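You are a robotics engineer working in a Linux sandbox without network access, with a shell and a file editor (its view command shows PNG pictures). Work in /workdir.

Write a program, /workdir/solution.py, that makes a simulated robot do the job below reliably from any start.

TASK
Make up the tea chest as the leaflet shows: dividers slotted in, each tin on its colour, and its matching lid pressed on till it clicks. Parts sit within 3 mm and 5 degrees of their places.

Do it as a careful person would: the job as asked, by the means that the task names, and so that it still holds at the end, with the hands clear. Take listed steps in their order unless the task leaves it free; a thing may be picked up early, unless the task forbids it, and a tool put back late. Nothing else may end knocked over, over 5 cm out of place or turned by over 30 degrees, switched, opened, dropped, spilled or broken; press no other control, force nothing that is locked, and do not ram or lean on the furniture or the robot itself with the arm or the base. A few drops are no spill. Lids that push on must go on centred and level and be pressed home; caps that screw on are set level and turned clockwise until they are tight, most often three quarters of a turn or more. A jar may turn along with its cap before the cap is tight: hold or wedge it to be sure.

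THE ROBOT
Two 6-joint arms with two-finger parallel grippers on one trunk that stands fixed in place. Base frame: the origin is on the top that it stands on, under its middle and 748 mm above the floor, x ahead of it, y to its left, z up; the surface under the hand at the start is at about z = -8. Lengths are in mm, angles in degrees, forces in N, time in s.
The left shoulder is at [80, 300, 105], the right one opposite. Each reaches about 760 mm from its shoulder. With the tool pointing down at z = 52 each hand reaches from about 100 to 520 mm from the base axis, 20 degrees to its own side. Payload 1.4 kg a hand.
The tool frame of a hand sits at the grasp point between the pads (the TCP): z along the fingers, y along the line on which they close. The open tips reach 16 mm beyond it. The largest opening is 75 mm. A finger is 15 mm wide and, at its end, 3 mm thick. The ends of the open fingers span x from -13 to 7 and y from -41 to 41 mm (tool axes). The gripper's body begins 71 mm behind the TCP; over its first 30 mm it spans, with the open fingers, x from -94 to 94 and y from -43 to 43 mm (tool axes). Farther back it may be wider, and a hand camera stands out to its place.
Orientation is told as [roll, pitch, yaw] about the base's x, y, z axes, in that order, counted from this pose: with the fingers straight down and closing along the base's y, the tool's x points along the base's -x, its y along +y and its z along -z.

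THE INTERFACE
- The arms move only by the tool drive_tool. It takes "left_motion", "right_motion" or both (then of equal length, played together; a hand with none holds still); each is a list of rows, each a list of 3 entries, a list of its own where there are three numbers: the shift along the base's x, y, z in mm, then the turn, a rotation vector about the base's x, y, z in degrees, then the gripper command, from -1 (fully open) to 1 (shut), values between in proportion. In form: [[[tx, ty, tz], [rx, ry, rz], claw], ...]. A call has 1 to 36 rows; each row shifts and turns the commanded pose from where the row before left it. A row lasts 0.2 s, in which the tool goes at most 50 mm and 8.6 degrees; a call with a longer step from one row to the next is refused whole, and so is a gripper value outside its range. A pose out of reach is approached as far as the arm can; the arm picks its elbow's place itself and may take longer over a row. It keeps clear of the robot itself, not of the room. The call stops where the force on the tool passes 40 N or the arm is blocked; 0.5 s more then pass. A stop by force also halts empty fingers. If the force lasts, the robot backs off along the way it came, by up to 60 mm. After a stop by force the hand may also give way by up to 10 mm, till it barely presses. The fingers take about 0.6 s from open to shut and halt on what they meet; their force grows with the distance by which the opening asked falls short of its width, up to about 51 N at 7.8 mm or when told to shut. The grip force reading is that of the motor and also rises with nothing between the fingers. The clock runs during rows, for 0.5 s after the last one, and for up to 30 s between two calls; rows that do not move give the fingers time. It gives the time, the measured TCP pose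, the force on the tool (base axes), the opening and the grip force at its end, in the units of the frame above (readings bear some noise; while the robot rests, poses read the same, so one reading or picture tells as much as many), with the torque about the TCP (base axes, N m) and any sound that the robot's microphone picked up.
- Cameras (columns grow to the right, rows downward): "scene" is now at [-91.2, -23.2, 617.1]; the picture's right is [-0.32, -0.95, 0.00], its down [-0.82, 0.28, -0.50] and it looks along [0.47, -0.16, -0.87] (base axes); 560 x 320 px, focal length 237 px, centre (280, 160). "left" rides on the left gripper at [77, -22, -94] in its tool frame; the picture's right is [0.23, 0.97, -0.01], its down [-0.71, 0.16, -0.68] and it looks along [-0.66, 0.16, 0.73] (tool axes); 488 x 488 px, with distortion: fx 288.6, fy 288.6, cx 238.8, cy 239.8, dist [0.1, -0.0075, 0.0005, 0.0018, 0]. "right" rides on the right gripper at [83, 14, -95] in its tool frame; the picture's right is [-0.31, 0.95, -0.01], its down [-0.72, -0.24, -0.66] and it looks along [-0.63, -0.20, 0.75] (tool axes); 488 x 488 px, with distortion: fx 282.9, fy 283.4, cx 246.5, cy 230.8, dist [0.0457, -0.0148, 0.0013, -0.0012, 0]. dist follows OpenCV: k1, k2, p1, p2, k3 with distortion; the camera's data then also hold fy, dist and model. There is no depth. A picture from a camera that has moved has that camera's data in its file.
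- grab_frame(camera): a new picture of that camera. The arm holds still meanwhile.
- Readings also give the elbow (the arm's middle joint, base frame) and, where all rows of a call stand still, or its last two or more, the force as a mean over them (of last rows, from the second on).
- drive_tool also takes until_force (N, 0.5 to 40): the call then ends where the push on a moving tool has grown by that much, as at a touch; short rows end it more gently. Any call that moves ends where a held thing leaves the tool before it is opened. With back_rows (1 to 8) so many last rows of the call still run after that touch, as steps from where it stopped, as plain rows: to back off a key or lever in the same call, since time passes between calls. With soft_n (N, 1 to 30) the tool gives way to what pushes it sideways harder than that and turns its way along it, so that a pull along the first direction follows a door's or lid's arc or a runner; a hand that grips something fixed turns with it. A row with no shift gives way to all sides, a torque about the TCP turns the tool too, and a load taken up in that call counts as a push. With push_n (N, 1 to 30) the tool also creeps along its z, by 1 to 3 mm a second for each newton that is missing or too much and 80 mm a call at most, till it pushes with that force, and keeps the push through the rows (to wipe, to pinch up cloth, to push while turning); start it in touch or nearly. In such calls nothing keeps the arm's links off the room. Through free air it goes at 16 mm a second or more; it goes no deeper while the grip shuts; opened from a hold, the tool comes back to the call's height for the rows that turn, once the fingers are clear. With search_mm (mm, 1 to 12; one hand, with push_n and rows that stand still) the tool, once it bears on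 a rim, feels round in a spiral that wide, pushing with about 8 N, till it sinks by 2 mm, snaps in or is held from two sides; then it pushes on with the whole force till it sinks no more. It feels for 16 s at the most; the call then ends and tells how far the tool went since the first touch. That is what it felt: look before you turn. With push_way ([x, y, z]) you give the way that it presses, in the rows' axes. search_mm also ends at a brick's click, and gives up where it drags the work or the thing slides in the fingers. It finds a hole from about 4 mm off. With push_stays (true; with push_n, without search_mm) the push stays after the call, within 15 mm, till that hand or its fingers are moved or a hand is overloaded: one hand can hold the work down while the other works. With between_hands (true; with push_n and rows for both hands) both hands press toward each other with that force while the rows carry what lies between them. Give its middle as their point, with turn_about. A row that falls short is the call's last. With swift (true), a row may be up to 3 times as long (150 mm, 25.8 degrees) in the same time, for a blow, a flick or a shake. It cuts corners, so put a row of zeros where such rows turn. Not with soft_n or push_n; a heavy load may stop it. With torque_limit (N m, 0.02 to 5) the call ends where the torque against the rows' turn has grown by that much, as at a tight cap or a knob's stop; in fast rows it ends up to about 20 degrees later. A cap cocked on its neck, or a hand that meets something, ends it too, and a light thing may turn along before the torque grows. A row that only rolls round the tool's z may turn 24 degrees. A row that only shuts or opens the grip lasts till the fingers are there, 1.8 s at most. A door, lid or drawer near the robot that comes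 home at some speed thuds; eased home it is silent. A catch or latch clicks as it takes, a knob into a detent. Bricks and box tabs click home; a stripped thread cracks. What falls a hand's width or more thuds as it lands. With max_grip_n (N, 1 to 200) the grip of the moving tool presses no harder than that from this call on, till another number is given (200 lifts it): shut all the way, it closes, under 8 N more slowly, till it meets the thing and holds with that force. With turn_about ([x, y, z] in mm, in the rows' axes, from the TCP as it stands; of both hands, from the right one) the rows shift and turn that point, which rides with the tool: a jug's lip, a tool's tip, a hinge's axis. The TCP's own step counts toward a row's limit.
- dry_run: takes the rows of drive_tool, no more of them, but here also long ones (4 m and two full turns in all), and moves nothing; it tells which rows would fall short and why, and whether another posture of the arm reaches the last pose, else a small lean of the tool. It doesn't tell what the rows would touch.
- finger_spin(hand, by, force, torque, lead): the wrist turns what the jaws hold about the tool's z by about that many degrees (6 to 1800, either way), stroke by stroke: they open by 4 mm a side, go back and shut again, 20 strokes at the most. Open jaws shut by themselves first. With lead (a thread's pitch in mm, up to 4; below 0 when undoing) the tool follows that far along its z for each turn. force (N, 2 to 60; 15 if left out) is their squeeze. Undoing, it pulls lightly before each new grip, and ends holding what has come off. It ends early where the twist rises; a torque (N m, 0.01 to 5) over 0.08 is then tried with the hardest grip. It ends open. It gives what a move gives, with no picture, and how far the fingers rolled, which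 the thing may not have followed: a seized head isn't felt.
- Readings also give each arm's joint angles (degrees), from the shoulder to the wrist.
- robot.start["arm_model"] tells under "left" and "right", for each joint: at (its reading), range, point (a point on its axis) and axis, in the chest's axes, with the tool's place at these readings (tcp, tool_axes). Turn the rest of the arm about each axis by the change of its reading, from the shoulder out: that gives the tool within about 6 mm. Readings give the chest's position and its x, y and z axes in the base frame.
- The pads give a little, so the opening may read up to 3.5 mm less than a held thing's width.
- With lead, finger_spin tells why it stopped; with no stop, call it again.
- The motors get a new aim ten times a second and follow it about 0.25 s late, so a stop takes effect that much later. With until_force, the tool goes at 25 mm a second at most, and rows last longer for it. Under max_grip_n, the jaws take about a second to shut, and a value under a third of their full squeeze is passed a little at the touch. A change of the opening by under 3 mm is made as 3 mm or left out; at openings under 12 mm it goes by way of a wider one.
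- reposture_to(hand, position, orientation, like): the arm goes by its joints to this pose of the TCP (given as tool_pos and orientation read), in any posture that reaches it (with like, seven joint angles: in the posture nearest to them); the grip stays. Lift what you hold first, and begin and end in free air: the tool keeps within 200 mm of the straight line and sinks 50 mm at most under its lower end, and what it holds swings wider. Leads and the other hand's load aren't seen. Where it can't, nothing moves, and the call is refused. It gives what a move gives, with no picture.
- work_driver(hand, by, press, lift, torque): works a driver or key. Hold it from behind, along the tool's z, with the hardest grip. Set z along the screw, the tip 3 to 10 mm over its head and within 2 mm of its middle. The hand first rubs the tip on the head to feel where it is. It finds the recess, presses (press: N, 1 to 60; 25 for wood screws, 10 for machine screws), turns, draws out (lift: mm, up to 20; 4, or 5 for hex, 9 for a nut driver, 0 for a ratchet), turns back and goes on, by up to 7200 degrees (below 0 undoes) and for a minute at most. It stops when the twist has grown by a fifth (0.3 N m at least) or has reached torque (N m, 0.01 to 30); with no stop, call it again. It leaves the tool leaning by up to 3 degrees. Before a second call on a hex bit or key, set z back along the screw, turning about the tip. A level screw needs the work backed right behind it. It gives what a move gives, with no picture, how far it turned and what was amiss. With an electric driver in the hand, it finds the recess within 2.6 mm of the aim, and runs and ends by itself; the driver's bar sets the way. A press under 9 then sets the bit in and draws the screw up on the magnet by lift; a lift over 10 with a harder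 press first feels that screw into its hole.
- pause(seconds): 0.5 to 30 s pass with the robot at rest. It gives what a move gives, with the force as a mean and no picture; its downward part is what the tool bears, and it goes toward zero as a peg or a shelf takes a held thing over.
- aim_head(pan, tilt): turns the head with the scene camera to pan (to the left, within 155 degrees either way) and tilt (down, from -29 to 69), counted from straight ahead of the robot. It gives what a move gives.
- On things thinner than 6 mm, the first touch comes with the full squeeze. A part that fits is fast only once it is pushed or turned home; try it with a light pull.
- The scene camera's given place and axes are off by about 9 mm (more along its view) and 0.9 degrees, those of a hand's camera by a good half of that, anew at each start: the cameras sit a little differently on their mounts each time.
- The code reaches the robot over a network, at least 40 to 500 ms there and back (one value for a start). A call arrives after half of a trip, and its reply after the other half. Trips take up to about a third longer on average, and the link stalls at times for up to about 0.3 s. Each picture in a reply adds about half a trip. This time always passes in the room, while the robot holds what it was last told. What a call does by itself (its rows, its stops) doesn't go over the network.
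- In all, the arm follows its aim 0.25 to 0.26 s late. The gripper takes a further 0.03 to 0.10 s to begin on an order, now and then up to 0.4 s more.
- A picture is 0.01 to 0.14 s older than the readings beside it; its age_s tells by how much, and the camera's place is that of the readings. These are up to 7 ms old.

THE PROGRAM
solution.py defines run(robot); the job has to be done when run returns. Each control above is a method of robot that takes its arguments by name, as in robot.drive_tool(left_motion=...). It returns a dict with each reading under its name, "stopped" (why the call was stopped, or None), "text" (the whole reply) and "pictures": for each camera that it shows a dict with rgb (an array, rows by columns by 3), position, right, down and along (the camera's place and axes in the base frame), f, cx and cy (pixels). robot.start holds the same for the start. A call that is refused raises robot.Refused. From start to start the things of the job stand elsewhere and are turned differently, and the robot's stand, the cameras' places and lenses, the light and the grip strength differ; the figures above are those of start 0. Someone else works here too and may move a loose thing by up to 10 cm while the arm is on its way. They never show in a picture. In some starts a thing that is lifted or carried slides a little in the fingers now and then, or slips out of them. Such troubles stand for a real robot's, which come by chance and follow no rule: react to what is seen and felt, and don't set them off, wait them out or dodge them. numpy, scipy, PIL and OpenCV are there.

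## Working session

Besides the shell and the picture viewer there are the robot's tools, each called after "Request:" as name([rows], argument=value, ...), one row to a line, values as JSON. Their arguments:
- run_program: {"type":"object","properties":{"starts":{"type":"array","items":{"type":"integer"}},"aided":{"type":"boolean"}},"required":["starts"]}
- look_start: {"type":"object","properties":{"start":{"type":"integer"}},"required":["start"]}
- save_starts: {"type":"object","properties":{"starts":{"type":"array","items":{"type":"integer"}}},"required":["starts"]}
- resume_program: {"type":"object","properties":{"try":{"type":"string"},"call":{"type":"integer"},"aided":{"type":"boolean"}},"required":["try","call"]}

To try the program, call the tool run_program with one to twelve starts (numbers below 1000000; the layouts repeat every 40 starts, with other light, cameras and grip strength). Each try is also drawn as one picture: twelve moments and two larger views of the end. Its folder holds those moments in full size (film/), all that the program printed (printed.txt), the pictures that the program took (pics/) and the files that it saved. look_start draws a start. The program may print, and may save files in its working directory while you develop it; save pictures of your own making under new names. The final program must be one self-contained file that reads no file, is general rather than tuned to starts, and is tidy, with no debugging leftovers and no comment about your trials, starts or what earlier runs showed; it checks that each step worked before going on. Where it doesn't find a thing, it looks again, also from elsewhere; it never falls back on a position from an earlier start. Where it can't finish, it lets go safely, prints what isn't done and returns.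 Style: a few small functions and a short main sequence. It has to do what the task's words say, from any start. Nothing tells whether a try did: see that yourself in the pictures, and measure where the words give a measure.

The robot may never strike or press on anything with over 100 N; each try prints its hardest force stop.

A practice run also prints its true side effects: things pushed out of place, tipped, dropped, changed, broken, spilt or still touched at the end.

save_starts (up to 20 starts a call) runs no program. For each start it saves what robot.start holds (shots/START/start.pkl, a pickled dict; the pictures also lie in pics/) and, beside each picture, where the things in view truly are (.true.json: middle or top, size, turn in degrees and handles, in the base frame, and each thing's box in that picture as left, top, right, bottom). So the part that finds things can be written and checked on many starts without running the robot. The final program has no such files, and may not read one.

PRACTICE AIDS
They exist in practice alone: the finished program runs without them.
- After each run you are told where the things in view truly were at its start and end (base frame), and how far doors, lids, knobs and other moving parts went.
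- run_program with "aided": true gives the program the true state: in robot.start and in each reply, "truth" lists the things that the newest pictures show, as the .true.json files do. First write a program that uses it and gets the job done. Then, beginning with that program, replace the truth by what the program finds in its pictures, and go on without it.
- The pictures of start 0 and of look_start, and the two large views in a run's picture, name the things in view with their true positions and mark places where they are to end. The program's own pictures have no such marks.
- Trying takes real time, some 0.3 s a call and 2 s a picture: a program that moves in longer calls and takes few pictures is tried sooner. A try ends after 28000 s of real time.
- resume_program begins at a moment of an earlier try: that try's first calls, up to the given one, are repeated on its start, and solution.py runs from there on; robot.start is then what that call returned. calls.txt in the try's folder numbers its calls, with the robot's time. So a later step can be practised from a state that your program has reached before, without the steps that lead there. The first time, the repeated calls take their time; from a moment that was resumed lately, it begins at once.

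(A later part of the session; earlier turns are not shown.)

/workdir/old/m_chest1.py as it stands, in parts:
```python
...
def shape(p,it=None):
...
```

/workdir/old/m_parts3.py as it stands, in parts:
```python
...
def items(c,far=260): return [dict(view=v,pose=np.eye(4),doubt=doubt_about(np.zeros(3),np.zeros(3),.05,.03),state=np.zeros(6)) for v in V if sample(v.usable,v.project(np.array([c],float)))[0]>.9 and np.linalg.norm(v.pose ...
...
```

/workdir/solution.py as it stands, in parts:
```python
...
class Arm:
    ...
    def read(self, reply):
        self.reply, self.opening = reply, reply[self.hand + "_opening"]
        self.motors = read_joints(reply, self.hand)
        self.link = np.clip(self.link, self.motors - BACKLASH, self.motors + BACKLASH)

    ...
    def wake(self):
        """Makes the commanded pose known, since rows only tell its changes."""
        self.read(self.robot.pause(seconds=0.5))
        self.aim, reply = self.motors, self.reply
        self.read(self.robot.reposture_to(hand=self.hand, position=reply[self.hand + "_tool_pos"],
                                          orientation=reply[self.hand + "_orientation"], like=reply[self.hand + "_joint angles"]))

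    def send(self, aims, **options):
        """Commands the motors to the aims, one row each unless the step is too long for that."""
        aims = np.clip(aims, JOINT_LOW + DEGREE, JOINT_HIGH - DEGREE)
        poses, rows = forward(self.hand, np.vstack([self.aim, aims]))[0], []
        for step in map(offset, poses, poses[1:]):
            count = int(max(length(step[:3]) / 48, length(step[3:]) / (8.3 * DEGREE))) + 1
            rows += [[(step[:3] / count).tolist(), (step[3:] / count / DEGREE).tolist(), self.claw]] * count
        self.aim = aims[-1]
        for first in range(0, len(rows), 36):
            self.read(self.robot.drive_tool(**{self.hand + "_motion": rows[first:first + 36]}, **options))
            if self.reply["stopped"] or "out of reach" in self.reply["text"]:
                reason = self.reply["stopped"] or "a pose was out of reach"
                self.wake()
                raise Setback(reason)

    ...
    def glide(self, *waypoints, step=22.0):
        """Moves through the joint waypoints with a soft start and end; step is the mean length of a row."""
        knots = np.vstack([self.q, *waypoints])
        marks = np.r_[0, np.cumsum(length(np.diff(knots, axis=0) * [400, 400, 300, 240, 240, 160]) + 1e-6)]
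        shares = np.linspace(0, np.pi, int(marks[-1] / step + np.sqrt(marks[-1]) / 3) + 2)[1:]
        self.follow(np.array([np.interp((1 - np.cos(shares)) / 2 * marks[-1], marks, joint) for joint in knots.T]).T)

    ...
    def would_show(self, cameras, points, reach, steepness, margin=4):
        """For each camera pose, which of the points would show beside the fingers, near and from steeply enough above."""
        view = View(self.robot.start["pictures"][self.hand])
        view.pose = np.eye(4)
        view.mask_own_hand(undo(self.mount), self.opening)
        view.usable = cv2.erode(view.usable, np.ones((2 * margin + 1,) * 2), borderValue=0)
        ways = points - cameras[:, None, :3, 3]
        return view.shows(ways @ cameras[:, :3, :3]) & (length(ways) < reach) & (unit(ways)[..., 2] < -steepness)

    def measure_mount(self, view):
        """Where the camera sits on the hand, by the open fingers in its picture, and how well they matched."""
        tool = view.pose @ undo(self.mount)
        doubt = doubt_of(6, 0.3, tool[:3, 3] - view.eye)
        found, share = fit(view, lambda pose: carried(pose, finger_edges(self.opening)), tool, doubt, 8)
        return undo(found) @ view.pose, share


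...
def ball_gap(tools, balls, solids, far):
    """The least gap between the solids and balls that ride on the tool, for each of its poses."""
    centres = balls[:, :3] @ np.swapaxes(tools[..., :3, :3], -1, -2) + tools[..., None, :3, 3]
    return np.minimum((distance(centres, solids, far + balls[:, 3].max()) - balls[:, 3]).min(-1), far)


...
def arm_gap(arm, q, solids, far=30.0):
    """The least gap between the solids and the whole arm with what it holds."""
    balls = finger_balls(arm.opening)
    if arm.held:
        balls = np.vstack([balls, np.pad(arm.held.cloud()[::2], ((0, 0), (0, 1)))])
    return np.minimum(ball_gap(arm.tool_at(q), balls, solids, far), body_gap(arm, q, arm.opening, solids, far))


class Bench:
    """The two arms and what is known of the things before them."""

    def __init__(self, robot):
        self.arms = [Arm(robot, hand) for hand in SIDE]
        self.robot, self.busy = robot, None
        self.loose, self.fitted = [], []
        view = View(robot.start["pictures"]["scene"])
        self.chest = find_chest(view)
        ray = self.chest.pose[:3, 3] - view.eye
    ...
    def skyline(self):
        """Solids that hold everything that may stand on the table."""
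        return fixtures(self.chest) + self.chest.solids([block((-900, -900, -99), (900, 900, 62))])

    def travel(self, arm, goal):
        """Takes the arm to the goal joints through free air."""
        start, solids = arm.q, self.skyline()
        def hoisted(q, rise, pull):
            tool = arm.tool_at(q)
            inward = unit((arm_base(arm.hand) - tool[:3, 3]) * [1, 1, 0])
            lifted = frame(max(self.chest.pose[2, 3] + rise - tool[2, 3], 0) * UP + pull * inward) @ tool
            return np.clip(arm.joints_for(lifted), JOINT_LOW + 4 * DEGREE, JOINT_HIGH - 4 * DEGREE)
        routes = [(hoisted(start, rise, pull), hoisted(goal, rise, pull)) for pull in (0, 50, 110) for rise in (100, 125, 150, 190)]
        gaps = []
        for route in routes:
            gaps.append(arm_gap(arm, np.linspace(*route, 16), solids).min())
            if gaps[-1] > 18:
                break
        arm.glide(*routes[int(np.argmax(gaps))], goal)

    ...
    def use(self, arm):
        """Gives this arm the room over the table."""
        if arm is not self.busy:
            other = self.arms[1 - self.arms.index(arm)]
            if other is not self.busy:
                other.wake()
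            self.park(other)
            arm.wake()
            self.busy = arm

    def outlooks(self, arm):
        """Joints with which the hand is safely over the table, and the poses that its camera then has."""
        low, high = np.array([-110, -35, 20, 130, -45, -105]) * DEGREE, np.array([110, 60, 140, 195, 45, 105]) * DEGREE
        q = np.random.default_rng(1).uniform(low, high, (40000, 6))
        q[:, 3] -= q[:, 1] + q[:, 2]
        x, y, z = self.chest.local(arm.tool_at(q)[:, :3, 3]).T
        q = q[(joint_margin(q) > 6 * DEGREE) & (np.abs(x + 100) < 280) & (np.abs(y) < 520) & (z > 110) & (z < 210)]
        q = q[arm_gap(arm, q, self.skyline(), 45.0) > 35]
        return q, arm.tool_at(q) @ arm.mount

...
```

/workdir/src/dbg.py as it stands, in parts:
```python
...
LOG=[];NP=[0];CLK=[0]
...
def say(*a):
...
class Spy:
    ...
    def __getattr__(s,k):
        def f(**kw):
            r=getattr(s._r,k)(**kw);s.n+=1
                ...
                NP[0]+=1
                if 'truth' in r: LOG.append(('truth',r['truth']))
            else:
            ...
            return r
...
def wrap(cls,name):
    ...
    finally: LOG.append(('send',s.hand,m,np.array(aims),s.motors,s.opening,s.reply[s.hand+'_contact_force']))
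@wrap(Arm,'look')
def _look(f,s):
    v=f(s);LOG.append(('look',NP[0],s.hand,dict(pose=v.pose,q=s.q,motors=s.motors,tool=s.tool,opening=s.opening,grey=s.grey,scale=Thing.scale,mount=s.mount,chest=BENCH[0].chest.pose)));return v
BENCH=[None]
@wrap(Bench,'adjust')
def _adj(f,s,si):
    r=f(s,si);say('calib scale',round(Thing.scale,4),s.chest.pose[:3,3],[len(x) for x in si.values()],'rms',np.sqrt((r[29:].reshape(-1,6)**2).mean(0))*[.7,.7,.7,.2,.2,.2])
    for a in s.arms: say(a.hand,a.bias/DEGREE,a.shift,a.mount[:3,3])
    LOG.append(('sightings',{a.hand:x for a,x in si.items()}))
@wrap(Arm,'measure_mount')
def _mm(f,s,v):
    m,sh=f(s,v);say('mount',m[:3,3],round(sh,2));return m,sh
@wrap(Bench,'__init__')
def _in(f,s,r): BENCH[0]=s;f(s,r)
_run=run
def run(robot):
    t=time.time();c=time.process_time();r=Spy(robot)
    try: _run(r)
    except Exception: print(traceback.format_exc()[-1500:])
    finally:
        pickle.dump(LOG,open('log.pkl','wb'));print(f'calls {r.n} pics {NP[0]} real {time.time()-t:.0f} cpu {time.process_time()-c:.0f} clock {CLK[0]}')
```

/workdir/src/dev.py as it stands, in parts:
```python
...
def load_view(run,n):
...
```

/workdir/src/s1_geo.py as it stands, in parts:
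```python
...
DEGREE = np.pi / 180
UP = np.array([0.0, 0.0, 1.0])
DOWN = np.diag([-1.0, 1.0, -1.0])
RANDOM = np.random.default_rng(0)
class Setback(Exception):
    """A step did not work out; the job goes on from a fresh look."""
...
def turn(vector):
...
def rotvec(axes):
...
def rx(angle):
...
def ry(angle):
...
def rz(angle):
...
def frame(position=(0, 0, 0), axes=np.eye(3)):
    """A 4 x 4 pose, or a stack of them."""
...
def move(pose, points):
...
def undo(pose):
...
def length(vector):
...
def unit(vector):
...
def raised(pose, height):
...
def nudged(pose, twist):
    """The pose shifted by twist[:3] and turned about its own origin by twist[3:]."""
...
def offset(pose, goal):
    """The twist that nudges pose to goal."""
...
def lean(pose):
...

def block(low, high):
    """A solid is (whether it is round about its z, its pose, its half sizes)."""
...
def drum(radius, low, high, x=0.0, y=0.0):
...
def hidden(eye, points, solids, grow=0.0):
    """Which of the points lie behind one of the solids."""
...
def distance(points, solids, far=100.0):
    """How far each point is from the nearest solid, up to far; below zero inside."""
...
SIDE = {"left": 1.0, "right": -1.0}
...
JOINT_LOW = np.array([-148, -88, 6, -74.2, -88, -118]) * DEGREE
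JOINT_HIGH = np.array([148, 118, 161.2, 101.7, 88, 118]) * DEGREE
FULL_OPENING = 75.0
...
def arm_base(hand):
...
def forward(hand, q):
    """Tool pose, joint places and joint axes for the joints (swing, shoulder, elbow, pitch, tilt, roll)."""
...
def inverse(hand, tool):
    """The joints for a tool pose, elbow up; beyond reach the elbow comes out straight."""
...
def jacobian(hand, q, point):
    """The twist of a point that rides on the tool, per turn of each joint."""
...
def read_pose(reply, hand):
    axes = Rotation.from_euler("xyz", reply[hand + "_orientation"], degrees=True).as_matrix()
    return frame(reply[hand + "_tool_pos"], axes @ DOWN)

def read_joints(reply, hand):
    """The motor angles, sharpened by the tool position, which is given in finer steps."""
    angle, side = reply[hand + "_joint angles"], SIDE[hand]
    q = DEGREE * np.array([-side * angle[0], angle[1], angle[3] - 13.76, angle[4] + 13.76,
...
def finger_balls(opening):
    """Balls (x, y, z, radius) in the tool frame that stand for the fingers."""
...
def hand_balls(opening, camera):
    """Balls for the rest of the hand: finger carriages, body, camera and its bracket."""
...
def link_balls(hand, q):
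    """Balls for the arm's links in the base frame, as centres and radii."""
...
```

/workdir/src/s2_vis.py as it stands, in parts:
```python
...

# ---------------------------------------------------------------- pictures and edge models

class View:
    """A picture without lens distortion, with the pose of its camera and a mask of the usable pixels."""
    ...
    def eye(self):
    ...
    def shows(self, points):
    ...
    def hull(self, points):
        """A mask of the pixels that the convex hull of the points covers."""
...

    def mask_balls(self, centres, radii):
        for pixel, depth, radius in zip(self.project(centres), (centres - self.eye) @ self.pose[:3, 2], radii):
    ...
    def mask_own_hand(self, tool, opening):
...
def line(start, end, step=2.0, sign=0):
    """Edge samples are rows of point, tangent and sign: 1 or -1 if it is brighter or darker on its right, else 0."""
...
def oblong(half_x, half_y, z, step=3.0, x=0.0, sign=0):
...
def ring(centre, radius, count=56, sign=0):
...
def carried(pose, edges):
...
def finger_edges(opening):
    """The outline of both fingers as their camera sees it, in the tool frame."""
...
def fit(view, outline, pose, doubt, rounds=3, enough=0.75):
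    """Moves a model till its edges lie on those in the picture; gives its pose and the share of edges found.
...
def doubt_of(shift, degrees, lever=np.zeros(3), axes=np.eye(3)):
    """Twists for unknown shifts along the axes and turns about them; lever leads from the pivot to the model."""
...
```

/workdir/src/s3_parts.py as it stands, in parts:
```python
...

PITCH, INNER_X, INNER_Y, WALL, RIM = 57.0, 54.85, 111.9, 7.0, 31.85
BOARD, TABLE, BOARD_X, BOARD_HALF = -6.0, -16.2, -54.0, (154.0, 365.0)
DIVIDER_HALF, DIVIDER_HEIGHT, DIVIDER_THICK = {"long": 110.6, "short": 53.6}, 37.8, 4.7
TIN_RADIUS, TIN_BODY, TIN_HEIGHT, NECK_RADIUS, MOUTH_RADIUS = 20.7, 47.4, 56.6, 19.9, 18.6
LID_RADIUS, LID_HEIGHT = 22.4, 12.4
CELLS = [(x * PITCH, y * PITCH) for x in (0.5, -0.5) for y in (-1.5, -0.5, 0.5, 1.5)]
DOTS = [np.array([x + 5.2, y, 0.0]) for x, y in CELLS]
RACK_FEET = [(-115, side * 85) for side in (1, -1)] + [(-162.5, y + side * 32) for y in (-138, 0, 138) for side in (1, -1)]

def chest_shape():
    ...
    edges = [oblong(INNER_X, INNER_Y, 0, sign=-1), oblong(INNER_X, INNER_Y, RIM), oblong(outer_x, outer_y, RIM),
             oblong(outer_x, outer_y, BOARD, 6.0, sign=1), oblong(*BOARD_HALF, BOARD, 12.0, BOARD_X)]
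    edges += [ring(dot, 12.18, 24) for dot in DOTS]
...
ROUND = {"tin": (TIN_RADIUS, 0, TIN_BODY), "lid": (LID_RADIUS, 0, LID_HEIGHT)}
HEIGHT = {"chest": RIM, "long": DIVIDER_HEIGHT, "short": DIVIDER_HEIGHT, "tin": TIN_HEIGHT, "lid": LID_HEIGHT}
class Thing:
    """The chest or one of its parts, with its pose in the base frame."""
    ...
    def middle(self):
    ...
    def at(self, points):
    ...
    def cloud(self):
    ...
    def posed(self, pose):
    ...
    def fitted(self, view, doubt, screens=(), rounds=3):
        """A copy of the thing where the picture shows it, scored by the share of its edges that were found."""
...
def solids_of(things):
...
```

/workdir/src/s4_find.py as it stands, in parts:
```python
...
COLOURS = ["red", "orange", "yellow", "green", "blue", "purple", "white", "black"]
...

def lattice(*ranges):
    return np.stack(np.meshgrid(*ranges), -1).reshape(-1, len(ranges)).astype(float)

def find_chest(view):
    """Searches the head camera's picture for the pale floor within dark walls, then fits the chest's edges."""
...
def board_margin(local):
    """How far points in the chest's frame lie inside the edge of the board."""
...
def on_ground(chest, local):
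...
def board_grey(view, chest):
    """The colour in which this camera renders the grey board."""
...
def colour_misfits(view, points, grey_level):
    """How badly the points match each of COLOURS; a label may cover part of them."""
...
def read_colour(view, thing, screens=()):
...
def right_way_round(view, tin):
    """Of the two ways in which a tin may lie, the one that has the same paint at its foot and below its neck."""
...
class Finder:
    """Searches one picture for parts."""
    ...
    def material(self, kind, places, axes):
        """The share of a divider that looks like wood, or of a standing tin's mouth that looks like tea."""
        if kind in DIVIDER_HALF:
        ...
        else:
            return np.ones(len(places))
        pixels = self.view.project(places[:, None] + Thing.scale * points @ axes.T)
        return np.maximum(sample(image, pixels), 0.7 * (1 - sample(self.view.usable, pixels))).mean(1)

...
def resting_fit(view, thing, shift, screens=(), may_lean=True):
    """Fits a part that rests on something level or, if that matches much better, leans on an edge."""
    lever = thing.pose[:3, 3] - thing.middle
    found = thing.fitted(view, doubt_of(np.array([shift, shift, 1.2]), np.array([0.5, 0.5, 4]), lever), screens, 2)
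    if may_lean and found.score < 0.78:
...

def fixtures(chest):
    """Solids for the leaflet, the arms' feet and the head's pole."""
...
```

```bash
cd /workdir/src; python - <<'E'
s=open('s3_parts.py').read()
s=s.replace("oblong(outer_x, outer_y, BOARD, 6.0, sign=1), oblong(*BOARD_HALF, BOARD, 12.0, BOARD_X)]","oblong(outer_x, outer_y, BOARD, 6.0, sign=1)]")
s=s.replace("57.0, 54.85, 111.9, 7.0, 31.85","57.0, 54.9, 111.9, 7.05, 31.8").replace("x + 5.2, y","x + 5.12, y").replace("(154.0, 365.0)","(156.0, 368.0)")
s=s.replace("(-115, side * 85)","(-111, side * 79)").replace("(-162.5, y + side * 32)","(-159, y + side * 31)")
open('s3_parts.py','w').write(s)
s=open('s2_vis.py').read()
s=s.replace('''    def mask_balls(''','''    def mask_solids(self, solids):
        pixels = lattice(np.arange(0, self.usable.shape[1], 4), np.arange(0, self.usable.shape[0], 4)) + 1.5
        far = move(self.pose, 900 * np.c_[(pixels - self.centre) / self.focal, np.ones(len(pixels))])
        covered = np.uint8(hidden(self.eye, far, solids)).reshape(-1, (self.usable.shape[1] + 3) // 4)
        self.usable *= 1 - cv2.resize(covered, self.usable.shape[::-1], interpolation=cv2.INTER_NEAREST)

    def mask_balls(''')
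open('s2_vis.py','w').write(s)
s=open('s4_find.py').read()
a=s.index("def lattice");b=s.index("def find_chest");lat=s[a:b];s=s[:a]+s[b:]
s=s[:s.index("def fixtures")]+'''def well_seen(view, thing):
    """Whether the thing lies within the picture and shows enough of its shape to be told from others."""
    way = unit(thing.local(view.eye) - HEIGHT[thing.kind] / 2 * UP)
    if thing.kind in ROUND:
        return view.shows(thing.cloud()).mean() > 0.9 and (abs(way[2]) < 0.97 if thing.kind == "tin" else abs(way[2]) > 0.45)
    ends = thing.at(lattice([-1.03, 1.03], [0], [0.2, 0.9]) * [DIVIDER_HALF[thing.kind], 0, DIVIDER_HEIGHT])
    return view.shows(thing.cloud()).mean() > 0.7 and view.shows(ends).all() and abs(way[1]) > 0.15


def fixtures(chest):
    """Solids for the leaflet, the arms' feet and the head's pole."""
    leaflet = chest.solids([(False, frame((116, 0, TABLE), ry(30 * DEGREE)) @ frame((10, 0, 160)), np.array([10, 222, 160]))])
    feet = [solid for y in (300, -300) for solid in (block((14, y - 110, -30), (98, y + 110, 20)), drum(52, -30, 150, 60, y))]
    return leaflet + feet + [drum(52, -30, 25), drum(32, -30, 600, -8)]
'''
s=s.replace("np.array([shift, shift, 1.2])","np.array([shift, shift, 2.0])")
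s=s.replace('''        else:
            return np.ones(len(places))
''','''        elif kind == "lid":
            image, points = 1 - self.tea, ring(0 * UP, 9, 6)[:, :3]
        else:
            return np.ones(len(places))
''').replace('''"""The share of a divider that looks like wood, or of a standing tin's mouth that looks like tea."""''','''"""The share of a divider that looks like wood, of a tin's mouth that looks like tea, or of a lid that doesn't."""''')
open('s4_find.py','w').write(s)
s=open('s1_geo.py').read()
s=s.replace("def block(",lat+"def block(")
open('s1_geo.py','w').write(s)
E
cat > s5_arm.py <<'E'
from s4_find import *  #DEV


# ---------------------------------------------------------------- driving an arm

FRICTION = np.array([0.6, 1.55, 1.1, 1.0, 1.0, 0.9]) * DEGREE
STIFFNESS = np.array([80, 80, 80, 10, 10, 10]) * 1000.0


class Arm:
    """One arm. Its joints are given as they truly stand; bias and base tell how its readings differ from that.

    Friction holds a joint till its aim leads it by some angle. The leads that steady moves need and the kicks that
    short pulses need, one for each way, are learnt as the arm moves."""

    def __init__(self, robot, hand):
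        self.robot, self.hand = robot, hand
        self.bias, self.base = np.zeros(6), np.eye(4)
        self.mount = undo(read_pose(robot.start, hand)) @ View(robot.start["pictures"][hand]).pose
        self.grey = np.full(3, 0.5)
        self.leads, self.kicks = np.array([-FRICTION, FRICTION]), np.array([FRICTION, FRICTION]) * 1.4
        self.claw, self.held, self.clicked = -1.0, None, False
        self.read(robot.start)
        self.aim = self.motors

    def read(self, reply):
        self.reply, self.opening, self.motors = reply, reply[self.hand + "_opening"], read_joints(reply, self.hand)
        self.clicked |= "click" in reply["text"]

    @property
    def q(self):
        return self.motors + self.bias

    @property
    def tool(self):
        return self.tool_at(self.q)

    @property
    def slack(self):
        """The aim at which no joint pulls against its friction."""
        return self.motors + self.leads.mean(0)

    def tool_at(self, q):
        return self.base @ forward(self.hand, q)[0]

    def joints_for(self, tool):
        return inverse(self.hand, undo(self.base) @ tool)

    def wake(self):
        """Makes the commanded pose known, since rows only tell its changes."""
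        reply = self.robot.pause(seconds=0.5)
        self.aim = read_joints(reply, self.hand)
        position, orientation, joints = (reply[self.hand + name] for name in ("_tool_pos", "_orientation", "_joint angles"))
        try:
            self.read(self.robot.reposture_to(hand=self.hand, position=position, orientation=orientation, like=joints))
        except self.robot.Refused:
            self.read(reply)

    def send(self, aims):
        """Commands the motors to the aims, one row each unless the step is too long for that."""
        aims = np.clip(aims, JOINT_LOW + DEGREE, JOINT_HIGH - DEGREE)
        poses, rows = forward(self.hand, np.vstack([self.aim, aims]))[0], []
        for step in map(offset, poses, poses[1:]):
            count = int(max(length(step[:3]) / 48, length(step[3:]) / (8.3 * DEGREE))) + 1
            rows += [[(step[:3] / count).tolist(), (step[3:] / count / DEGREE).tolist(), self.claw]] * count
        self.aim = aims[-1]
        for first in range(0, len(rows), 36):
            self.read(self.robot.drive_tool(**{self.hand + "_motion": rows[first:first + 36]}))
            if self.reply["stopped"] or "out of reach" in self.reply["text"]:
                reason = self.reply["stopped"] or "a pose was out of reach"
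                self.wake()
                raise Setback(reason)

    def follow(self, path, learn=0.7):
        """Moves along the joint path, each joint led against its friction, and leaves the joints slack at its end."""
        path = np.clip(np.vstack([self.q, path]) - self.bias, JOINT_LOW + 2.5 * DEGREE, JOINT_HIGH - 2.5 * DEGREE)
        ways = np.sign(np.diff(path, axis=0)) * (np.ptp(path, axis=0) > 0.12 * DEGREE)
        aims = path[1:] + self.leads.mean(0) + ways * np.ptp(self.leads, axis=0) / 2
        self.send([*aims, aims[-1], aims[-1], path[-1] + self.leads.mean(0)])
        missed = np.clip(path[-1] - self.motors, -0.5 * DEGREE, 0.5 * DEGREE)
        self.leads = np.clip(self.leads + learn * missed * [ways[-1] < 0, ways[-1] > 0],
                             [-2 * FRICTION, -0.2 * FRICTION], [0.2 * FRICTION, 2 * FRICTION])

    def glide(self, waypoints, step=22.0, learn=0.5):
        """Moves through the joint waypoints with a soft start and end; step is the mean length of a row."""
        knots = np.vstack([self.q, waypoints])
        marks = np.r_[0, np.cumsum(length(np.diff(knots, axis=0) * [400, 300, 200, 160, 200, 130]) + 1e-6)]
        shares = np.linspace(0, np.pi, int(marks[-1] / step + np.sqrt(marks[-1]) / 4) + 2)[1:]
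        path = [np.interp((1 - np.cos(shares)) / 2 * marks[-1], marks, joint) for joint in knots.T]
        self.follow(np.transpose(path), learn)

    def slide(self, tool, learn=0.6):
        """Moves the tool slowly along a straight line."""
        start, twist = self.tool, offset(self.tool, tool)
        self.glide([self.joints_for(nudged(start, share * twist)) for share in (0.25, 0.5, 0.75, 1.0)], 9.0, learn)

    def sink(self, depth):
        """Lowers the tool by the shoulder alone, so that friction keeps the other joints exactly where they are."""
        self.glide(self.q - np.eye(6)[1] * depth / jacobian(self.hand, self.q, self.tool[:3, 3])[2, 1], 3.0, 0.0)

    def pulse(self, turns):
        """Turns joints by fractions of a degree: a short kick moves them less than a steady lead would."""
        before, slack, ways = self.motors, self.slack, np.array([turns < 0, turns > 0])
        self.send([slack + np.sign(turns) * (self.kicks * ways).sum(0) + turns * [2, 1.2, 1.2, 1.7, 1.9, 1.9], slack + turns])
        short = (turns - self.motors + before) * np.sign(turns)
        self.kicks = np.clip(self.kicks + 0.9 * short * ways, 0.5 * FRICTION, 2.6 * FRICTION)

    def settle(self, tool, across=0.8, height=2.0, yaw=1.0, point=np.zeros(3)):
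        """Brings a point of the tool to its place in the given pose, to within so many mm and degrees."""
        joints, ways = [1, 3, 4, 5], [0, 1, 2, 5]
        for attempt in range(14):
            here = self.tool @ frame(point)
            twist = offset(here, tool @ frame(point))
            if attempt < 3 and (length(twist[:3]) > 4.5 or length(twist[3:5]) > 1.2 * DEGREE):
                self.slide(tool)
                continue
            turns = np.linalg.solve(jacobian(self.hand, self.q, here[:3, 3])[np.ix_(ways, joints)], twist[ways])
            turns *= np.abs(turns) > [height / 400, across / 260, across / 190, yaw * DEGREE]
            if not turns.any():
                return
            self.pulse(np.clip(turns, -DEGREE, DEGREE) @ np.eye(6)[joints])

    def press(self, force, point):
        """Bears straight down on what lies under this point of the tool, then eases off."""
        lever = jacobian(self.hand, self.q, move(self.tool, point))
        load = -force * lever[2] / STIFFNESS
        sinking = np.linalg.solve(lever, [0, 0, -5, 0, 0, 0])
        load += sinking + np.clip(sinking * 10, -FRICTION, FRICTION)
        self.send(self.slack + np.outer(np.r_[np.linspace(0, 1, int(force / 4) + 3)[1:], 1, 1], load))
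        self.send(np.linspace(self.aim, self.slack, 4)[1:])

    def set_jaws(self, opening):
        self.claw = float(np.clip(1 - 2 * opening / 76, -1, 1))
        self.send([self.aim] * 2)

    def look(self, past_fingers=True):
        view = View(self.robot.grab_frame(camera=self.hand)["pictures"][self.hand])
        view.pose, view.grey = self.tool @ self.mount, self.grey
        if past_fingers:
            view.mask_own_hand(self.tool, self.opening)
        return view

    def would_show(self, cameras, points, reach, steepness, margin=4):
        """For each camera pose, which of the points would show beside the fingers, near and from steeply enough above."""
        view = View(self.robot.start["pictures"][self.hand])
        view.pose = np.eye(4)
        view.mask_own_hand(undo(self.mount), self.opening)
        view.usable = cv2.erode(view.usable, np.ones((2 * margin + 1,) * 2), borderValue=0)
        ways = points - cameras[:, None, :3, 3]
        return view.shows(ways @ cameras[:, :3, :3]) & (length(ways) < reach) & (unit(ways)[..., 2] < -steepness)

    def measure_mount(self, view):
        """Where the camera sits on the hand, by the open fingers in its picture, and how well they matched."""
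        doubt = doubt_of(7, 0.3, self.tool[:3, 3] - view.eye)
        found, share = fit(view, lambda pose: carried(pose, finger_edges(self.opening)), self.tool, doubt, 8)
        return undo(found) @ view.pose, share


def joint_margin(q):
    return np.minimum(q - JOINT_LOW, JOINT_HIGH - q).min(-1)


def ball_gap(tools, balls, solids, far):
    """The least gap between the solids and balls that ride on the tool, for each of its poses."""
    centres = balls[:, :3] @ np.swapaxes(tools[..., :3, :3], -1, -2) + tools[..., None, :3, 3]
    return np.minimum((distance(centres, solids, far + balls[:, 3].max()) - balls[:, 3]).min(-1), far)


def body_gap(arm, q, opening, solids, far=30.0):
    """The least gap that the arm, short of its fingers, keeps from the solids and its camera from its upper arm."""
    (centres, radii), tools = link_balls(arm.hand, q), arm.tool_at(q)
    links = (distance(centres[..., 4:, :], solids, far + radii.max()) - radii[4:]).min(-1)
    own = (length(centres[..., :7, :] - (tools @ arm.mount)[..., None, :3, 3]) - radii[:7]).min(-1) - 20
    return np.minimum(np.minimum(links, own), ball_gap(tools, hand_balls(opening, arm.mount[:3, 3]), solids, far))


def arm_gap(arm, q, solids, far=30.0):
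    """The least gap between the solids and the whole arm with what it holds."""
    balls = finger_balls(arm.opening)
    if arm.held:
        balls = np.vstack([balls, np.pad(arm.held.cloud()[::2], ((0, 0), (0, 1)))])
    return np.minimum(ball_gap(arm.tool_at(q), balls, solids, far), body_gap(arm, q, arm.opening, solids, far))
E
cat > s6_room.py <<'E'
from s5_arm import *  #DEV


# ---------------------------------------------------------------- the workplace

class Seat:
    """A place in the chest, and the part that fills it once it is in."""

    def __init__(self, kind, position, yaw=0.0, colour=None, below=None):
        self.kind, self.position, self.yaw, self.colour, self.below = kind, position, yaw, colour, below
        self.name = f"{COLOURS[colour]} {kind}" if kind in ROUND else f"{kind} divider"
        self.thing = None

    def goal(self, chest):
        return Thing(self.kind, frame(chest.at(self.position), chest.pose[:3, :3] @ rz(self.yaw)))


def leaflet_steps(colours):
    """The seats in the leaflet's order: dividers, then tins, then lids, the back row before the front row."""
    dividers = [Seat("long", (0, 0, 0), np.pi / 2)] + [Seat("short", (0, y, 0)) for y in (-PITCH, 0, PITCH)]
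    tins = [Seat("tin", (*cell, 0), colour=colour) for cell, colour in zip(CELLS, colours)]
    return dividers + tins + [Seat("lid", (*tin.position[:2], LID_SEAT), colour=tin.colour, below=tin) for tin in tins]


class Bench:
    """The two arms and what is known of the things before them."""

    def __init__(self, robot):
        self.arms = [Arm(robot, hand) for hand in SIDE]
        self.busy, self.loose, self.seats = None, [], []
        Thing.scale = 1.0
        view = View(robot.start["pictures"]["scene"])
        self.chest = find_chest(view)
        ray = self.chest.pose[:3, 3] - view.eye
        Thing.scale = (10.0 - view.eye[2]) / ray[2]
        self.chest.pose = frame(view.eye + Thing.scale * ray, rz(rotvec(self.chest.pose[:3, :3])[2]))

    def parts(self, but=None):
        return [thing for thing in self.loose + [seat.thing for seat in self.seats] if thing and thing is not but]

    def obstacles(self, but=None):
        board = np.array([[BOARD_X - BOARD_HALF[0], -BOARD_HALF[1], -99], [BOARD_X + BOARD_HALF[0], BOARD_HALF[1], BOARD]])
        racks = [block((x - 10, y - 9, BOARD), (x + 10, y + 9, BOARD + 13)) for x, y in RACK_FEET]
        ground = self.chest.solids([block((-900, -900, -99), (900, 900, TABLE)), block(*board)])
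        return ground, self.chest.solids(racks) + fixtures(self.chest) + solids_of([self.chest] + self.parts(but))

    def skyline(self):
        """Solids that hold everything that may stand on the table."""
        return fixtures(self.chest) + self.chest.solids([block((-900, -900, -99), (900, 900, 62))])

    def travel(self, arm, goal):
        """Takes the arm to the goal joints through free air."""
        def hoisted(q, rise, pull):
            tool = arm.tool_at(q)
            inward = unit((arm_base(arm.hand) - tool[:3, 3]) * [1, 1, 0])
            lifted = frame(max(self.chest.pose[2, 3] + rise - tool[2, 3], 0) * UP + pull * inward) @ tool
            return np.clip(arm.joints_for(lifted), JOINT_LOW + 5 * DEGREE, JOINT_HIGH - 5 * DEGREE)
        routes, gaps = [], []
        for pull, rise in itertools.product((0, 50, -60, 110), (105, 140, 170, 200)):
            routes.append([hoisted(q, rise, pull) for q in (arm.q, goal)])
            gaps.append(arm_gap(arm, np.linspace(*routes[-1], 16), self.skyline()).min())
            if gaps[-1] > 18:
                break
        arm.glide(routes[int(np.argmax(gaps))] + [goal], 20.0 if arm.held else 30.0)

    def park(self, arm):
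        swing = rz(SIDE[arm.hand] * 60 * DEGREE)
        self.travel(arm, arm.joints_for(frame(arm_base(arm.hand) + swing @ [210, 0, 45], swing @ DOWN)))

    def use(self, arm):
        """Gives this arm the room over the table."""
        if arm is not self.busy:
            other = self.arms[1 - self.arms.index(arm)]
            if other is not self.busy:
                other.wake()
            self.park(other)
            arm.wake()
            self.busy = arm

    def outlooks(self, arm):
        """Joints with which the hand is safely over the table, and the poses that its camera then has."""
        low, high = np.array([[-110, -35, 20, 130, -45, -105], [110, 60, 140, 195, 45, 105]]) * DEGREE
        q = RANDOM.uniform(low, high, (40000, 6))
        q[:, 3] -= q[:, 1] + q[:, 2]
        x, y, z = self.chest.local(arm.tool_at(q)[:, :3, 3]).T
        q = q[(joint_margin(q) > 7 * DEGREE) & (np.abs(x + 100) < 280) & (np.abs(y) < 520) & (z > 110) & (z < 210)]
        q = q[arm_gap(arm, q, self.skyline(), 45.0) > 35]
        return q, arm.tool_at(q) @ arm.mount

    def sight_chest(self, view, shift=2.0, degrees=0.35, screens=(), rounds=3):
        doubt = doubt_of(shift, degrees, self.chest.pose[:3, 3] - view.eye)
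        return self.chest.fitted(view, doubt, solids_of(self.parts()) + list(screens), rounds)


# ---------------------------------------------------------------- calibrating

def chest_outlooks(bench, arm, count=7):
    """Postures, as unlike each other as may be, in which the hand's camera sees the chest."""
    q, cameras = bench.outlooks(arm)
    shown = arm.would_show(cameras, bench.chest.at(lattice([-55, 0, 55], np.linspace(-115, 115, 7), [10])), 400, 0.5).mean(1)
    q = q[shown >= min(0.85, np.sort(shown)[-25])]
    chosen = [q[length(q - q.mean(0)).argmax()]]
    while len(chosen) < count:
        chosen.append(q[length((q[:, None] - chosen) * [2, 1.5, 1, 1, 1, 0.7]).min(1).argmax()])
    return sorted(chosen, key=lambda joints: joints[5])


def adjust(bench, sightings):
    """The least-squares fit of the chest's pose, the kit's scale and the arms' errors to sightings of the chest."""
    per_arm = np.r_[np.array([0.5, 0.5, 0.7, 2.5, 1.5, 2, 0.5, 0.5, 0.5]) * DEGREE, 1.5, 1.5, 1.5, 0.3 * DEGREE, 0.3 * DEGREE]
    spread = np.r_[30, 30, 30, 3 * DEGREE, 0.04, per_arm, per_arm]
    chest, scale, mounts = bench.chest.pose, Thing.scale, [arm.mount for arm in bench.arms]

    def misfit(state):
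        values = state * spread
        bench.chest.pose, Thing.scale = nudged(chest, np.r_[values[:3], 0, 0, values[3]]), scale + values[4]
        for arm, mount, own in zip(bench.arms, mounts, values[5:].reshape(2, -1)):
            arm.bias, arm.mount = own[:6], frame(axes=turn(own[6:9])) @ mount
            arm.base = nudged(frame(arm_base(arm.hand)), np.r_[own[9:], 0]) @ frame(-arm_base(arm.hand))
        errors = [offset(bench.chest.pose, arm.tool_at(motors + arm.bias) @ arm.mount @ frame(place * Thing.scale, axes))
                  for arm, motors, place, axes in sightings]
        return np.r_[state, np.ravel(errors / np.repeat([0.7, 0.2 * DEGREE], 3))]
    return misfit(least_squares(misfit, np.zeros(len(spread)), loss="soft_l1", f_scale=2.0, max_nfev=25).x)


def calibrate(bench):
    """Looks at the chest in several postures of each arm; works out the arms' errors, the kit's size and its colours."""
    shots = []
    for arm in bench.arms:
        bench.use(arm)
        mounts = []
        for q in chest_outlooks(bench, arm):
            bench.travel(arm, q)
            view = arm.look(past_fingers=False)
            mounts.append(arm.measure_mount(view))
            shots.append((arm, arm.motors, view))
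        best = max(share for _, share in mounts)
        arm.mount = nudged(arm.mount, np.median([offset(arm.mount, mount) for mount, share in mounts if share > best - 0.1], 0))
    for shift, degrees in ((9, 2), (3, 0.7)):
        sightings, seen = [], []
        for arm, motors, view in shots:
            view.pose = arm.tool_at(motors + arm.bias) @ arm.mount
            view.mask_own_hand(arm.tool_at(motors + arm.bias), arm.opening)
            chest = bench.sight_chest(view, shift, degrees, rounds=8)
            if chest.score > 0.68:
                pose = undo(view.pose) @ chest.pose
                sightings.append((arm, motors, pose[:3, 3] / Thing.scale, pose[:3, :3]))
                seen.append((arm, view, chest))
        if min(sum(arm is which for which, _, _ in seen) for arm in bench.arms) < 2:
            raise Setback("the chest was not found")
        adjust(bench, sightings)
    for arm in bench.arms:
        arm.grey = np.median([board_grey(view, chest) for which, view, chest in seen if which is arm], 0)
    bench.seats = leaflet_steps(dot_colours(seen))


def dot_colours(seen):
    """The colour that is marked on the floor of each cell."""
    misfits = np.zeros((len(DOTS), len(COLOURS)))
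    for (arm, view, chest), (cell, dot) in itertools.product(seen, enumerate(DOTS)):
        view.grey, points = arm.grey, chest.at(ring(dot, 7.0, 12)[:, :3])
        if (view.shows(points) & ~hidden(view.eye, points + UP, chest.solids())).all():
            misfits[cell] += colour_misfits(view, points, -0.3)
    return linear_sum_assignment(misfits)[1]


# ---------------------------------------------------------------- taking stock

def stock(bench):
    """The loose part for each empty seat, as far as it has been found."""
    seats = [seat for seat in bench.seats if not seat.thing]
    misfits = np.full((len(seats), len(bench.loose) + len(seats)), 2.5)
    for (row, seat), (column, thing) in itertools.product(enumerate(seats), enumerate(bench.loose)):
        wrong = thing.misfits[seat.colour] if seat.kind in ROUND else length(thing.middle - bench.chest.at(seat.position)) ** 2 / 4e5
        misfits[row, column] = wrong + 1 - thing.score if thing.kind == seat.kind else 9.0
    return {seats[row]: bench.loose[column] for row, column in zip(*linear_sum_assignment(misfits)) if column < len(bench.loose)}


def rank(thing):
    """Which of two readings of the same pixels wins: a part that explains more of them has a start."""
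    return thing.score + {"long": 0.25, "short": 0.1, "tin": 0.2, "lid": 0.0}[thing.kind] - 0.12 * (lean(thing.pose) > 1)


def refit(bench, view, thing, shift=3.0):
    """The loose thing where this picture shows it."""
    screens = solids_of([bench.chest] + [other for other in bench.parts() if length(other.middle - thing.middle) > 30])
    may_lean = abs(board_margin(bench.chest.local(thing.middle))) < 30 or abs(np.sin(2 * lean(thing.pose))) > 0.1
    if thing.kind == "tin" and lean(thing.pose) > 1:
        thing = right_way_round(view, thing)
    found = resting_fit(view, thing, shift, screens, may_lean)
    read_colour(view, found, screens)
    return found


def scan(bench, arm):
    """Takes a picture and brings the list of loose parts up to date. Gives the parts that it shows only in part."""
    view, chest = arm.look(), bench.chest
    view.mask_solids(fixtures(chest) + chest.solids([block((-62, -119, BOARD), (62, 119, RIM))])
                     + solids_of(seat.thing for seat in bench.seats if seat.thing))
    ground = on_ground(chest, lattice(np.arange(-440, 290, 4), np.arange(-610, 611, 4)))
    ground = ground[(length(ground - view.eye) < 460) & (unit(ground - view.eye)[:, 2] < -0.45)]
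    finder, kinds = Finder(view), {seat.kind for seat in bench.seats if not seat.thing}
    guesses = [guess for kind in sorted(kinds) for guess in finder.guesses(kind, ground, 16 if kind in ROUND else 6)]
    checked = [old for old in bench.loose if well_seen(view, old) and length(ground - old.middle).min() < 32
               and hidden(view.eye, old.cloud(), solids_of(bench.parts(old))).mean() < 0.1]
    bench.loose = [old for old in bench.loose if old not in checked]
    claimed, glimpses = np.zeros(view.usable.shape, bool), []
    for guess in sorted(guesses + checked, key=rank, reverse=True):
        area = view.hull(guess.cloud()) > 0
        rivals = [old for old in bench.loose if hidden(view.eye, guess.cloud() - 15 * unit(view.eye - guess.middle), old.solids(), 2.0).mean() > 0.45]
        if not area.any() or claimed[area].mean() > 0.45 or any(rank(old) > rank(guess) for old in rivals):
            continue
        if not well_seen(view, guess):
            glimpses += [guess] * int(guess.score > 0.58)
            continue
        found = refit(bench, view, guess)
        if found.score > 0.5 and found.score + guess.score > 1.17:
            claimed |= area
            bench.loose = [old for old in bench.loose if old not in rivals
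                           and (distance(old.cloud(), found.solids()) < 3).mean() < 0.3] + [found]
    return glimpses


def take_stock(bench, around, reach, looks):
    """Looks over the table, first within reach of a point, till a part is known for every empty seat."""
    ground = on_ground(bench.chest, lattice(np.arange(-410, 270, 30), np.arange(-570, 571, 30))) + 15 * UP
    ground = ground[distance(ground, fixtures(bench.chest) + bench.chest.solids([block((-62, -119, -9), (300, 119, 50))])) > 10]
    interest, outlooks, glimpses = 1 / (1 + length((bench.chest.local(ground) - bench.chest.local(around))[:, :2] / reach) ** 6), {}, []
    for _ in range(looks):
        if len(stock(bench)) == sum(not seat.thing for seat in bench.seats):
            return
        choices = []
        for arm in bench.arms:
            if arm not in outlooks:
                arm.set_jaws(12.0)
                q, cameras = bench.outlooks(arm)
                outlooks[arm] = q, cameras, arm.would_show(cameras, ground, 420, 0.6, 25)
            q, cameras, shown = outlooks[arm]
            gain = shown @ interest * (1.0 if arm is bench.busy else 0.5)
            for glimpse in glimpses[:2]:
                gain *= 1 + arm.would_show(cameras, glimpse.cloud()[::6], 400, 0.55, 10).all(1)
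            choices.append((gain.max(), arm, q[gain.argmax()], shown[gain.argmax()]))
        _, arm, q, shown = max(choices, key=lambda choice: choice[0])
        bench.use(arm)
        bench.travel(arm, q)
        glimpses = scan(bench, arm)
        interest[shown] *= 0.15
E
python - <<'E'
s=open('s3_parts.py').read()
s=s.replace("LID_RADIUS, LID_HEIGHT = 22.4, 12.4","LID_RADIUS, LID_HEIGHT, LID_SEAT = 22.4, 12.4, 47.4")
open('s3_parts.py','w').write(s)
E
cat > s7_plan.py <<'E'
from s6_room import *  #DEV


# ---------------------------------------------------------------- choosing grips

PAD = np.array([-1.0, 0.0, 9.0])
TIP_HEIGHT = {"long": 21.0, "short": 21.0, "tin": 40.0, "lid": 1.2}
TILTS = np.array([-55, -45, -35, -25, -15, -7, 0, 6, 12, 17, 22, 27, 32, 38, 45, 52, 58]) * DEGREE
GRIP_PLACES = {"long": (0, 28.5, -28.5), "short": (-22, 32), "tin": (0,), "lid": (0,)}
REGRIP_COST, NO_WAY = 2.5, 1e3


def grips(kind):
    """Tool poses in the part's frame, tilted more or less about the line on which the fingers close."""
    depths = 7 * np.cos(TILTS) + np.maximum(7.3 * np.sin(TILTS), -3.9 * np.sin(TILTS))
    return np.array([frame(Thing.scale * np.array([place, 0, TIP_HEIGHT[kind]]) + depth * UP, ry(-tilt) @ DOWN) @ frame(-PAD)
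                     for place in GRIP_PLACES[kind] for tilt, depth in zip(TILTS, depths)])


def spins(kind, count=24):
    """The turns about its own z that leave a part as it is."""
    count = count if kind in ROUND else 2
    return frame(axes=rz(np.arange(count) * 2 * np.pi / count))


def backed_off(tools, way):
    """The tool drawn back, halfway between straight up and along its fingers."""
    return frame(way * unit(UP - tools[..., :3, 2])) @ tools


def pose_costs(arm, tools, width, obstacles):
    """How awkward it is to take up or set down a thing this wide with the tool in each of the poses."""
    ground, solids = obstacles
    q = arm.joints_for(np.array([tools, raised(tools, 22), raised(tools, 60), backed_off(tools, 50)]))
    margin = joint_margin(q - arm.bias).min(0) / DEGREE
    slant = np.arccos(np.clip(-tools[..., 2, 2], -1, 1)) / DEGREE
    costs, possible = np.full(margin.shape, NO_WAY), (margin > 3) & (slant < 64)
    if possible.any():
        q, fingers = q[:, possible], finger_balls(width + 9)
        beside = ball_gap(arm.tool_at(q), fingers, solids, 8.0).min(0)
        below = ball_gap(tools[possible], fingers, ground, 8.0)
        body = body_gap(arm, q, width + 9, ground + solids).min(0)
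        costs[possible] = ((slant[possible] / 24) ** 2 + (6 / margin[possible]) ** 2 + (15 * DEGREE / q[0, :, 2]) ** 2
                           + ((8 - beside) / 7) ** 4 + (np.maximum(22 - body, 0) / 13) ** 3 + 0.1 * q[0, :, 5] ** 2
                           + NO_WAY * ((beside < -3) | (below < -3.5) | (body < 1)))
    return costs


def grip_costs(bench, thing, obstacles):
    """For each arm and each grip, the cost at the best spin of the thing."""
    tools = thing.pose @ spins(thing.kind) @ grips(thing.kind)[:, None]
    return np.array([pose_costs(arm, tools, thing.width, obstacles).min(1) for arm in bench.arms])


def best_spin(arm, thing, grip, obstacles):
    """The tool's pose in the thing's frame for this grip, spun the handiest way."""
    options = spins(thing.kind, 72) @ grip
    costs = pose_costs(arm, thing.pose @ options, thing.width, obstacles)
    if costs.min() >= NO_WAY:
        raise Setback("there is no room for the hand")
    return options[costs.argmin()]


def free_spots(bench, kind, solids, count=8):
    """Level places with room for a part: first those that both arms reach well, then those handy for either."""
    local = lattice(np.arange(-330, 100, 12), np.arange(-520, 521, 12))
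    room = DIVIDER_HALF.get(kind, 30.0)
    spots = on_ground(bench.chest, local[np.abs(board_margin(local)) > 34])
    gaps = distance(spots + 8 * UP, solids)
    spots, gaps = spots[gaps > min(room + 8, 42)], gaps[gaps > min(room + 8, 42)]
    reaches = np.array([length((spots - arm_base(hand))[:, :2]) for hand in SIDE])
    chosen = []
    for awkward in itertools.islice(itertools.cycle([reaches.max(0), np.abs(reaches[0] - 300), reaches.max(0), np.abs(reaches[1] - 300)]), count):
        taken = sum(1e3 * (length(spots - spot) < 60) for spot in chosen)
        chosen.append(spots[np.argmin(awkward - 2 * np.minimum(gaps, 70) + taken)])
    return chosen


def stopovers(bench, thing, solids):
    """Batches of poses in which the thing could be set down for a new grip: standing, then on its side."""
    spots = free_spots(bench, thing.kind, solids)
    yaws = bench.chest.pose[:3, :3] @ rz(np.arange(8) * np.pi / 4)
    standing = [thing.posed(frame(spot, yaw)) for spot in spots for yaw in yaws[:1 if thing.kind in ROUND else 4]]
    yield [stop for stop in standing if distance(stop.cloud(), solids).min() > 8]
    if thing.kind in ROUND:
        yield [thing.posed(frame(spot + thing.width / 2 * UP, yaw @ rx(np.pi / 2)) @ frame(-thing.height / 2 * UP))
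               for spot in spots[:4] for yaw in yaws]


def plan(bench, thing, seat):
    """The first leg of the cheapest way to the seat: the arm, the grip, and the stopover if one is needed."""
    obstacles = bench.obstacles(thing)
    places = [seat.goal(bench.chest), thing]
    costs = [grip_costs(bench, place, obstacles) for place in places]
    costs[0] *= 1.5
    for batch in itertools.chain([[]], stopovers(bench, thing, obstacles[1])):
        places += batch
        costs += [grip_costs(bench, place, obstacles) for place in batch]
        legs = np.array(costs)[:, None] + np.array(costs) + REGRIP_COST
        onward = np.r_[0.0, np.full(len(places) - 1, np.inf)]
        for _ in range(3):
            onward = np.minimum(onward, (legs.min((2, 3)) + onward).min(1))
        if onward[1] < min(costs[0].min() + costs[1].min() + REGRIP_COST * (2 + 2 * bool(batch)), NO_WAY):
            break
    if onward[1] >= NO_WAY:
        raise Setback("no grip leads to the seat")
    onward[1] = np.inf
    stop, arm, grip = np.unravel_index(np.argmin(legs[1] + onward[:, None, None]), legs[1].shape)
    return bench.arms[arm], grips(thing.kind)[grip], places[stop] if stop else None
E
cat > s8_job.py <<'E'
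from s7_plan import *  #DEV


# ---------------------------------------------------------------- handling the parts

ENTRY = {"long": RIM, "short": RIM, "tin": DIVIDER_HEIGHT, "lid": TIN_HEIGHT - LID_SEAT}


def look_again(bench, arm, thing):
    """Brings the thing and its neighbours up to date from close by."""
    view = arm.look()
    for other in bench.loose:
        if other is thing or (length(other.middle - thing.middle) < 100 and view.shows(other.cloud()).mean() > 0.7):
            found = refit(bench, view, other, 2.5)
            if found.score > 0.5:
                other.pose, other.misfits = found.pose, (found.misfits + other.misfits) / 2
            elif other is thing:
                bench.loose.remove(thing)
                raise Setback("it is no longer where it was")


def pick_up(bench, arm, thing, grip):
    bench.use(arm)
    grip = best_spin(arm, thing, grip, bench.obstacles(thing))
    arm.set_jaws(FULL_OPENING)
    bench.travel(arm, arm.joints_for(backed_off(thing.pose @ grip, 75)))
    look_again(bench, arm, thing)
    arm.slide(backed_off(thing.pose @ grip, 32))
    look_again(bench, arm, thing)
    tool = thing.pose @ grip
    arm.set_jaws(thing.width + 11)
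    arm.settle(backed_off(tool, 22), 1.5, 4.0, 2.0)
    arm.slide(tool, 0.3)
    arm.settle(tool, 1.2, 1.5, 1.5)
    arm.set_jaws(0.0)
    bench.loose.remove(thing)
    if abs(arm.opening + 1.5 - thing.width) > 3:
        raise Setback("the fingers did not get it")
    arm.held = thing.posed(undo(arm.tool) @ thing.pose)
    arm.held.pose = frame(arm.held.pose[:3, 3] * [1, 0, 1], grip[:3, :3].T)
    arm.slide(raised(arm.tool, 50))
    check_hold(arm, arm.look())


def check_hold(arm, view):
    """Measures how the held thing sits between the fingers."""
    tool = arm.tool
    for play in (1.0, 4.0):
        thing = arm.held.posed(tool @ arm.held.pose)
        doubt = doubt_of(np.array([1.2 * play, 0.5, 1.2 * play]), np.array([0.5, 2.5 * play, 0.5]),
                         thing.pose[:3, 3] - move(tool, PAD), tool[:3, :3])
        found = thing.fitted(view, doubt)
        if found.score > 0.5 and arm.opening > thing.width - 4.5:
            arm.held = found.posed(undo(tool) @ found.pose)
            return found
    raise Setback("it does not sit well in the fingers")


def let_go(arm):
    """Opens the fingers a little and draws them back; gives the thing where it was left."""
    thing = arm.held.posed(arm.tool @ arm.held.pose)
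    arm.set_jaws(thing.width + 8)
    arm.held = None
    arm.slide(backed_off(arm.tool, 45))
    return thing


def set_down(bench, arm, place):
    tool = place.pose @ best_spin(arm, place, undo(arm.held.pose), bench.obstacles())
    bench.travel(arm, arm.joints_for(raised(tool, 45)))
    arm.settle(raised(tool, 4), 3.0, 3.0, 3.0)
    arm.slide(raised(tool, -3), 0.0)
    bench.loose.append(let_go(arm))


def sight_seat(bench, arm, seat, view, screens=()):
    """Where the part is to end, by the chest in this picture and, for a lid, by its tin."""
    chest = bench.sight_chest(view, screens=screens)
    if chest.score < 0.45:
        raise Setback("the chest does not show")
    goal = seat.goal(chest)
    if seat.below:
        tin = seat.below.thing.posed(chest.pose @ undo(bench.chest.pose) @ seat.below.thing.pose)
        screens = list(screens) + chest.solids() + solids_of(bench.parts(seat.below.thing))
        tin = tin.fitted(view, doubt_of(np.array([1.5, 1.5, 0.3]), 0.2), screens)
        if tin.score > 0.45:
            goal.pose[:3, 3] = tin.at(LID_SEAT * UP)
    return goal


def line_up(bench, arm, seat, spin, height, shift=np.zeros(3)):
    """Holds the part exactly over its seat at this height; gives the tool's pose for the seated part."""
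    for _ in range(4):
        view = arm.look()
        held = check_hold(arm, view)
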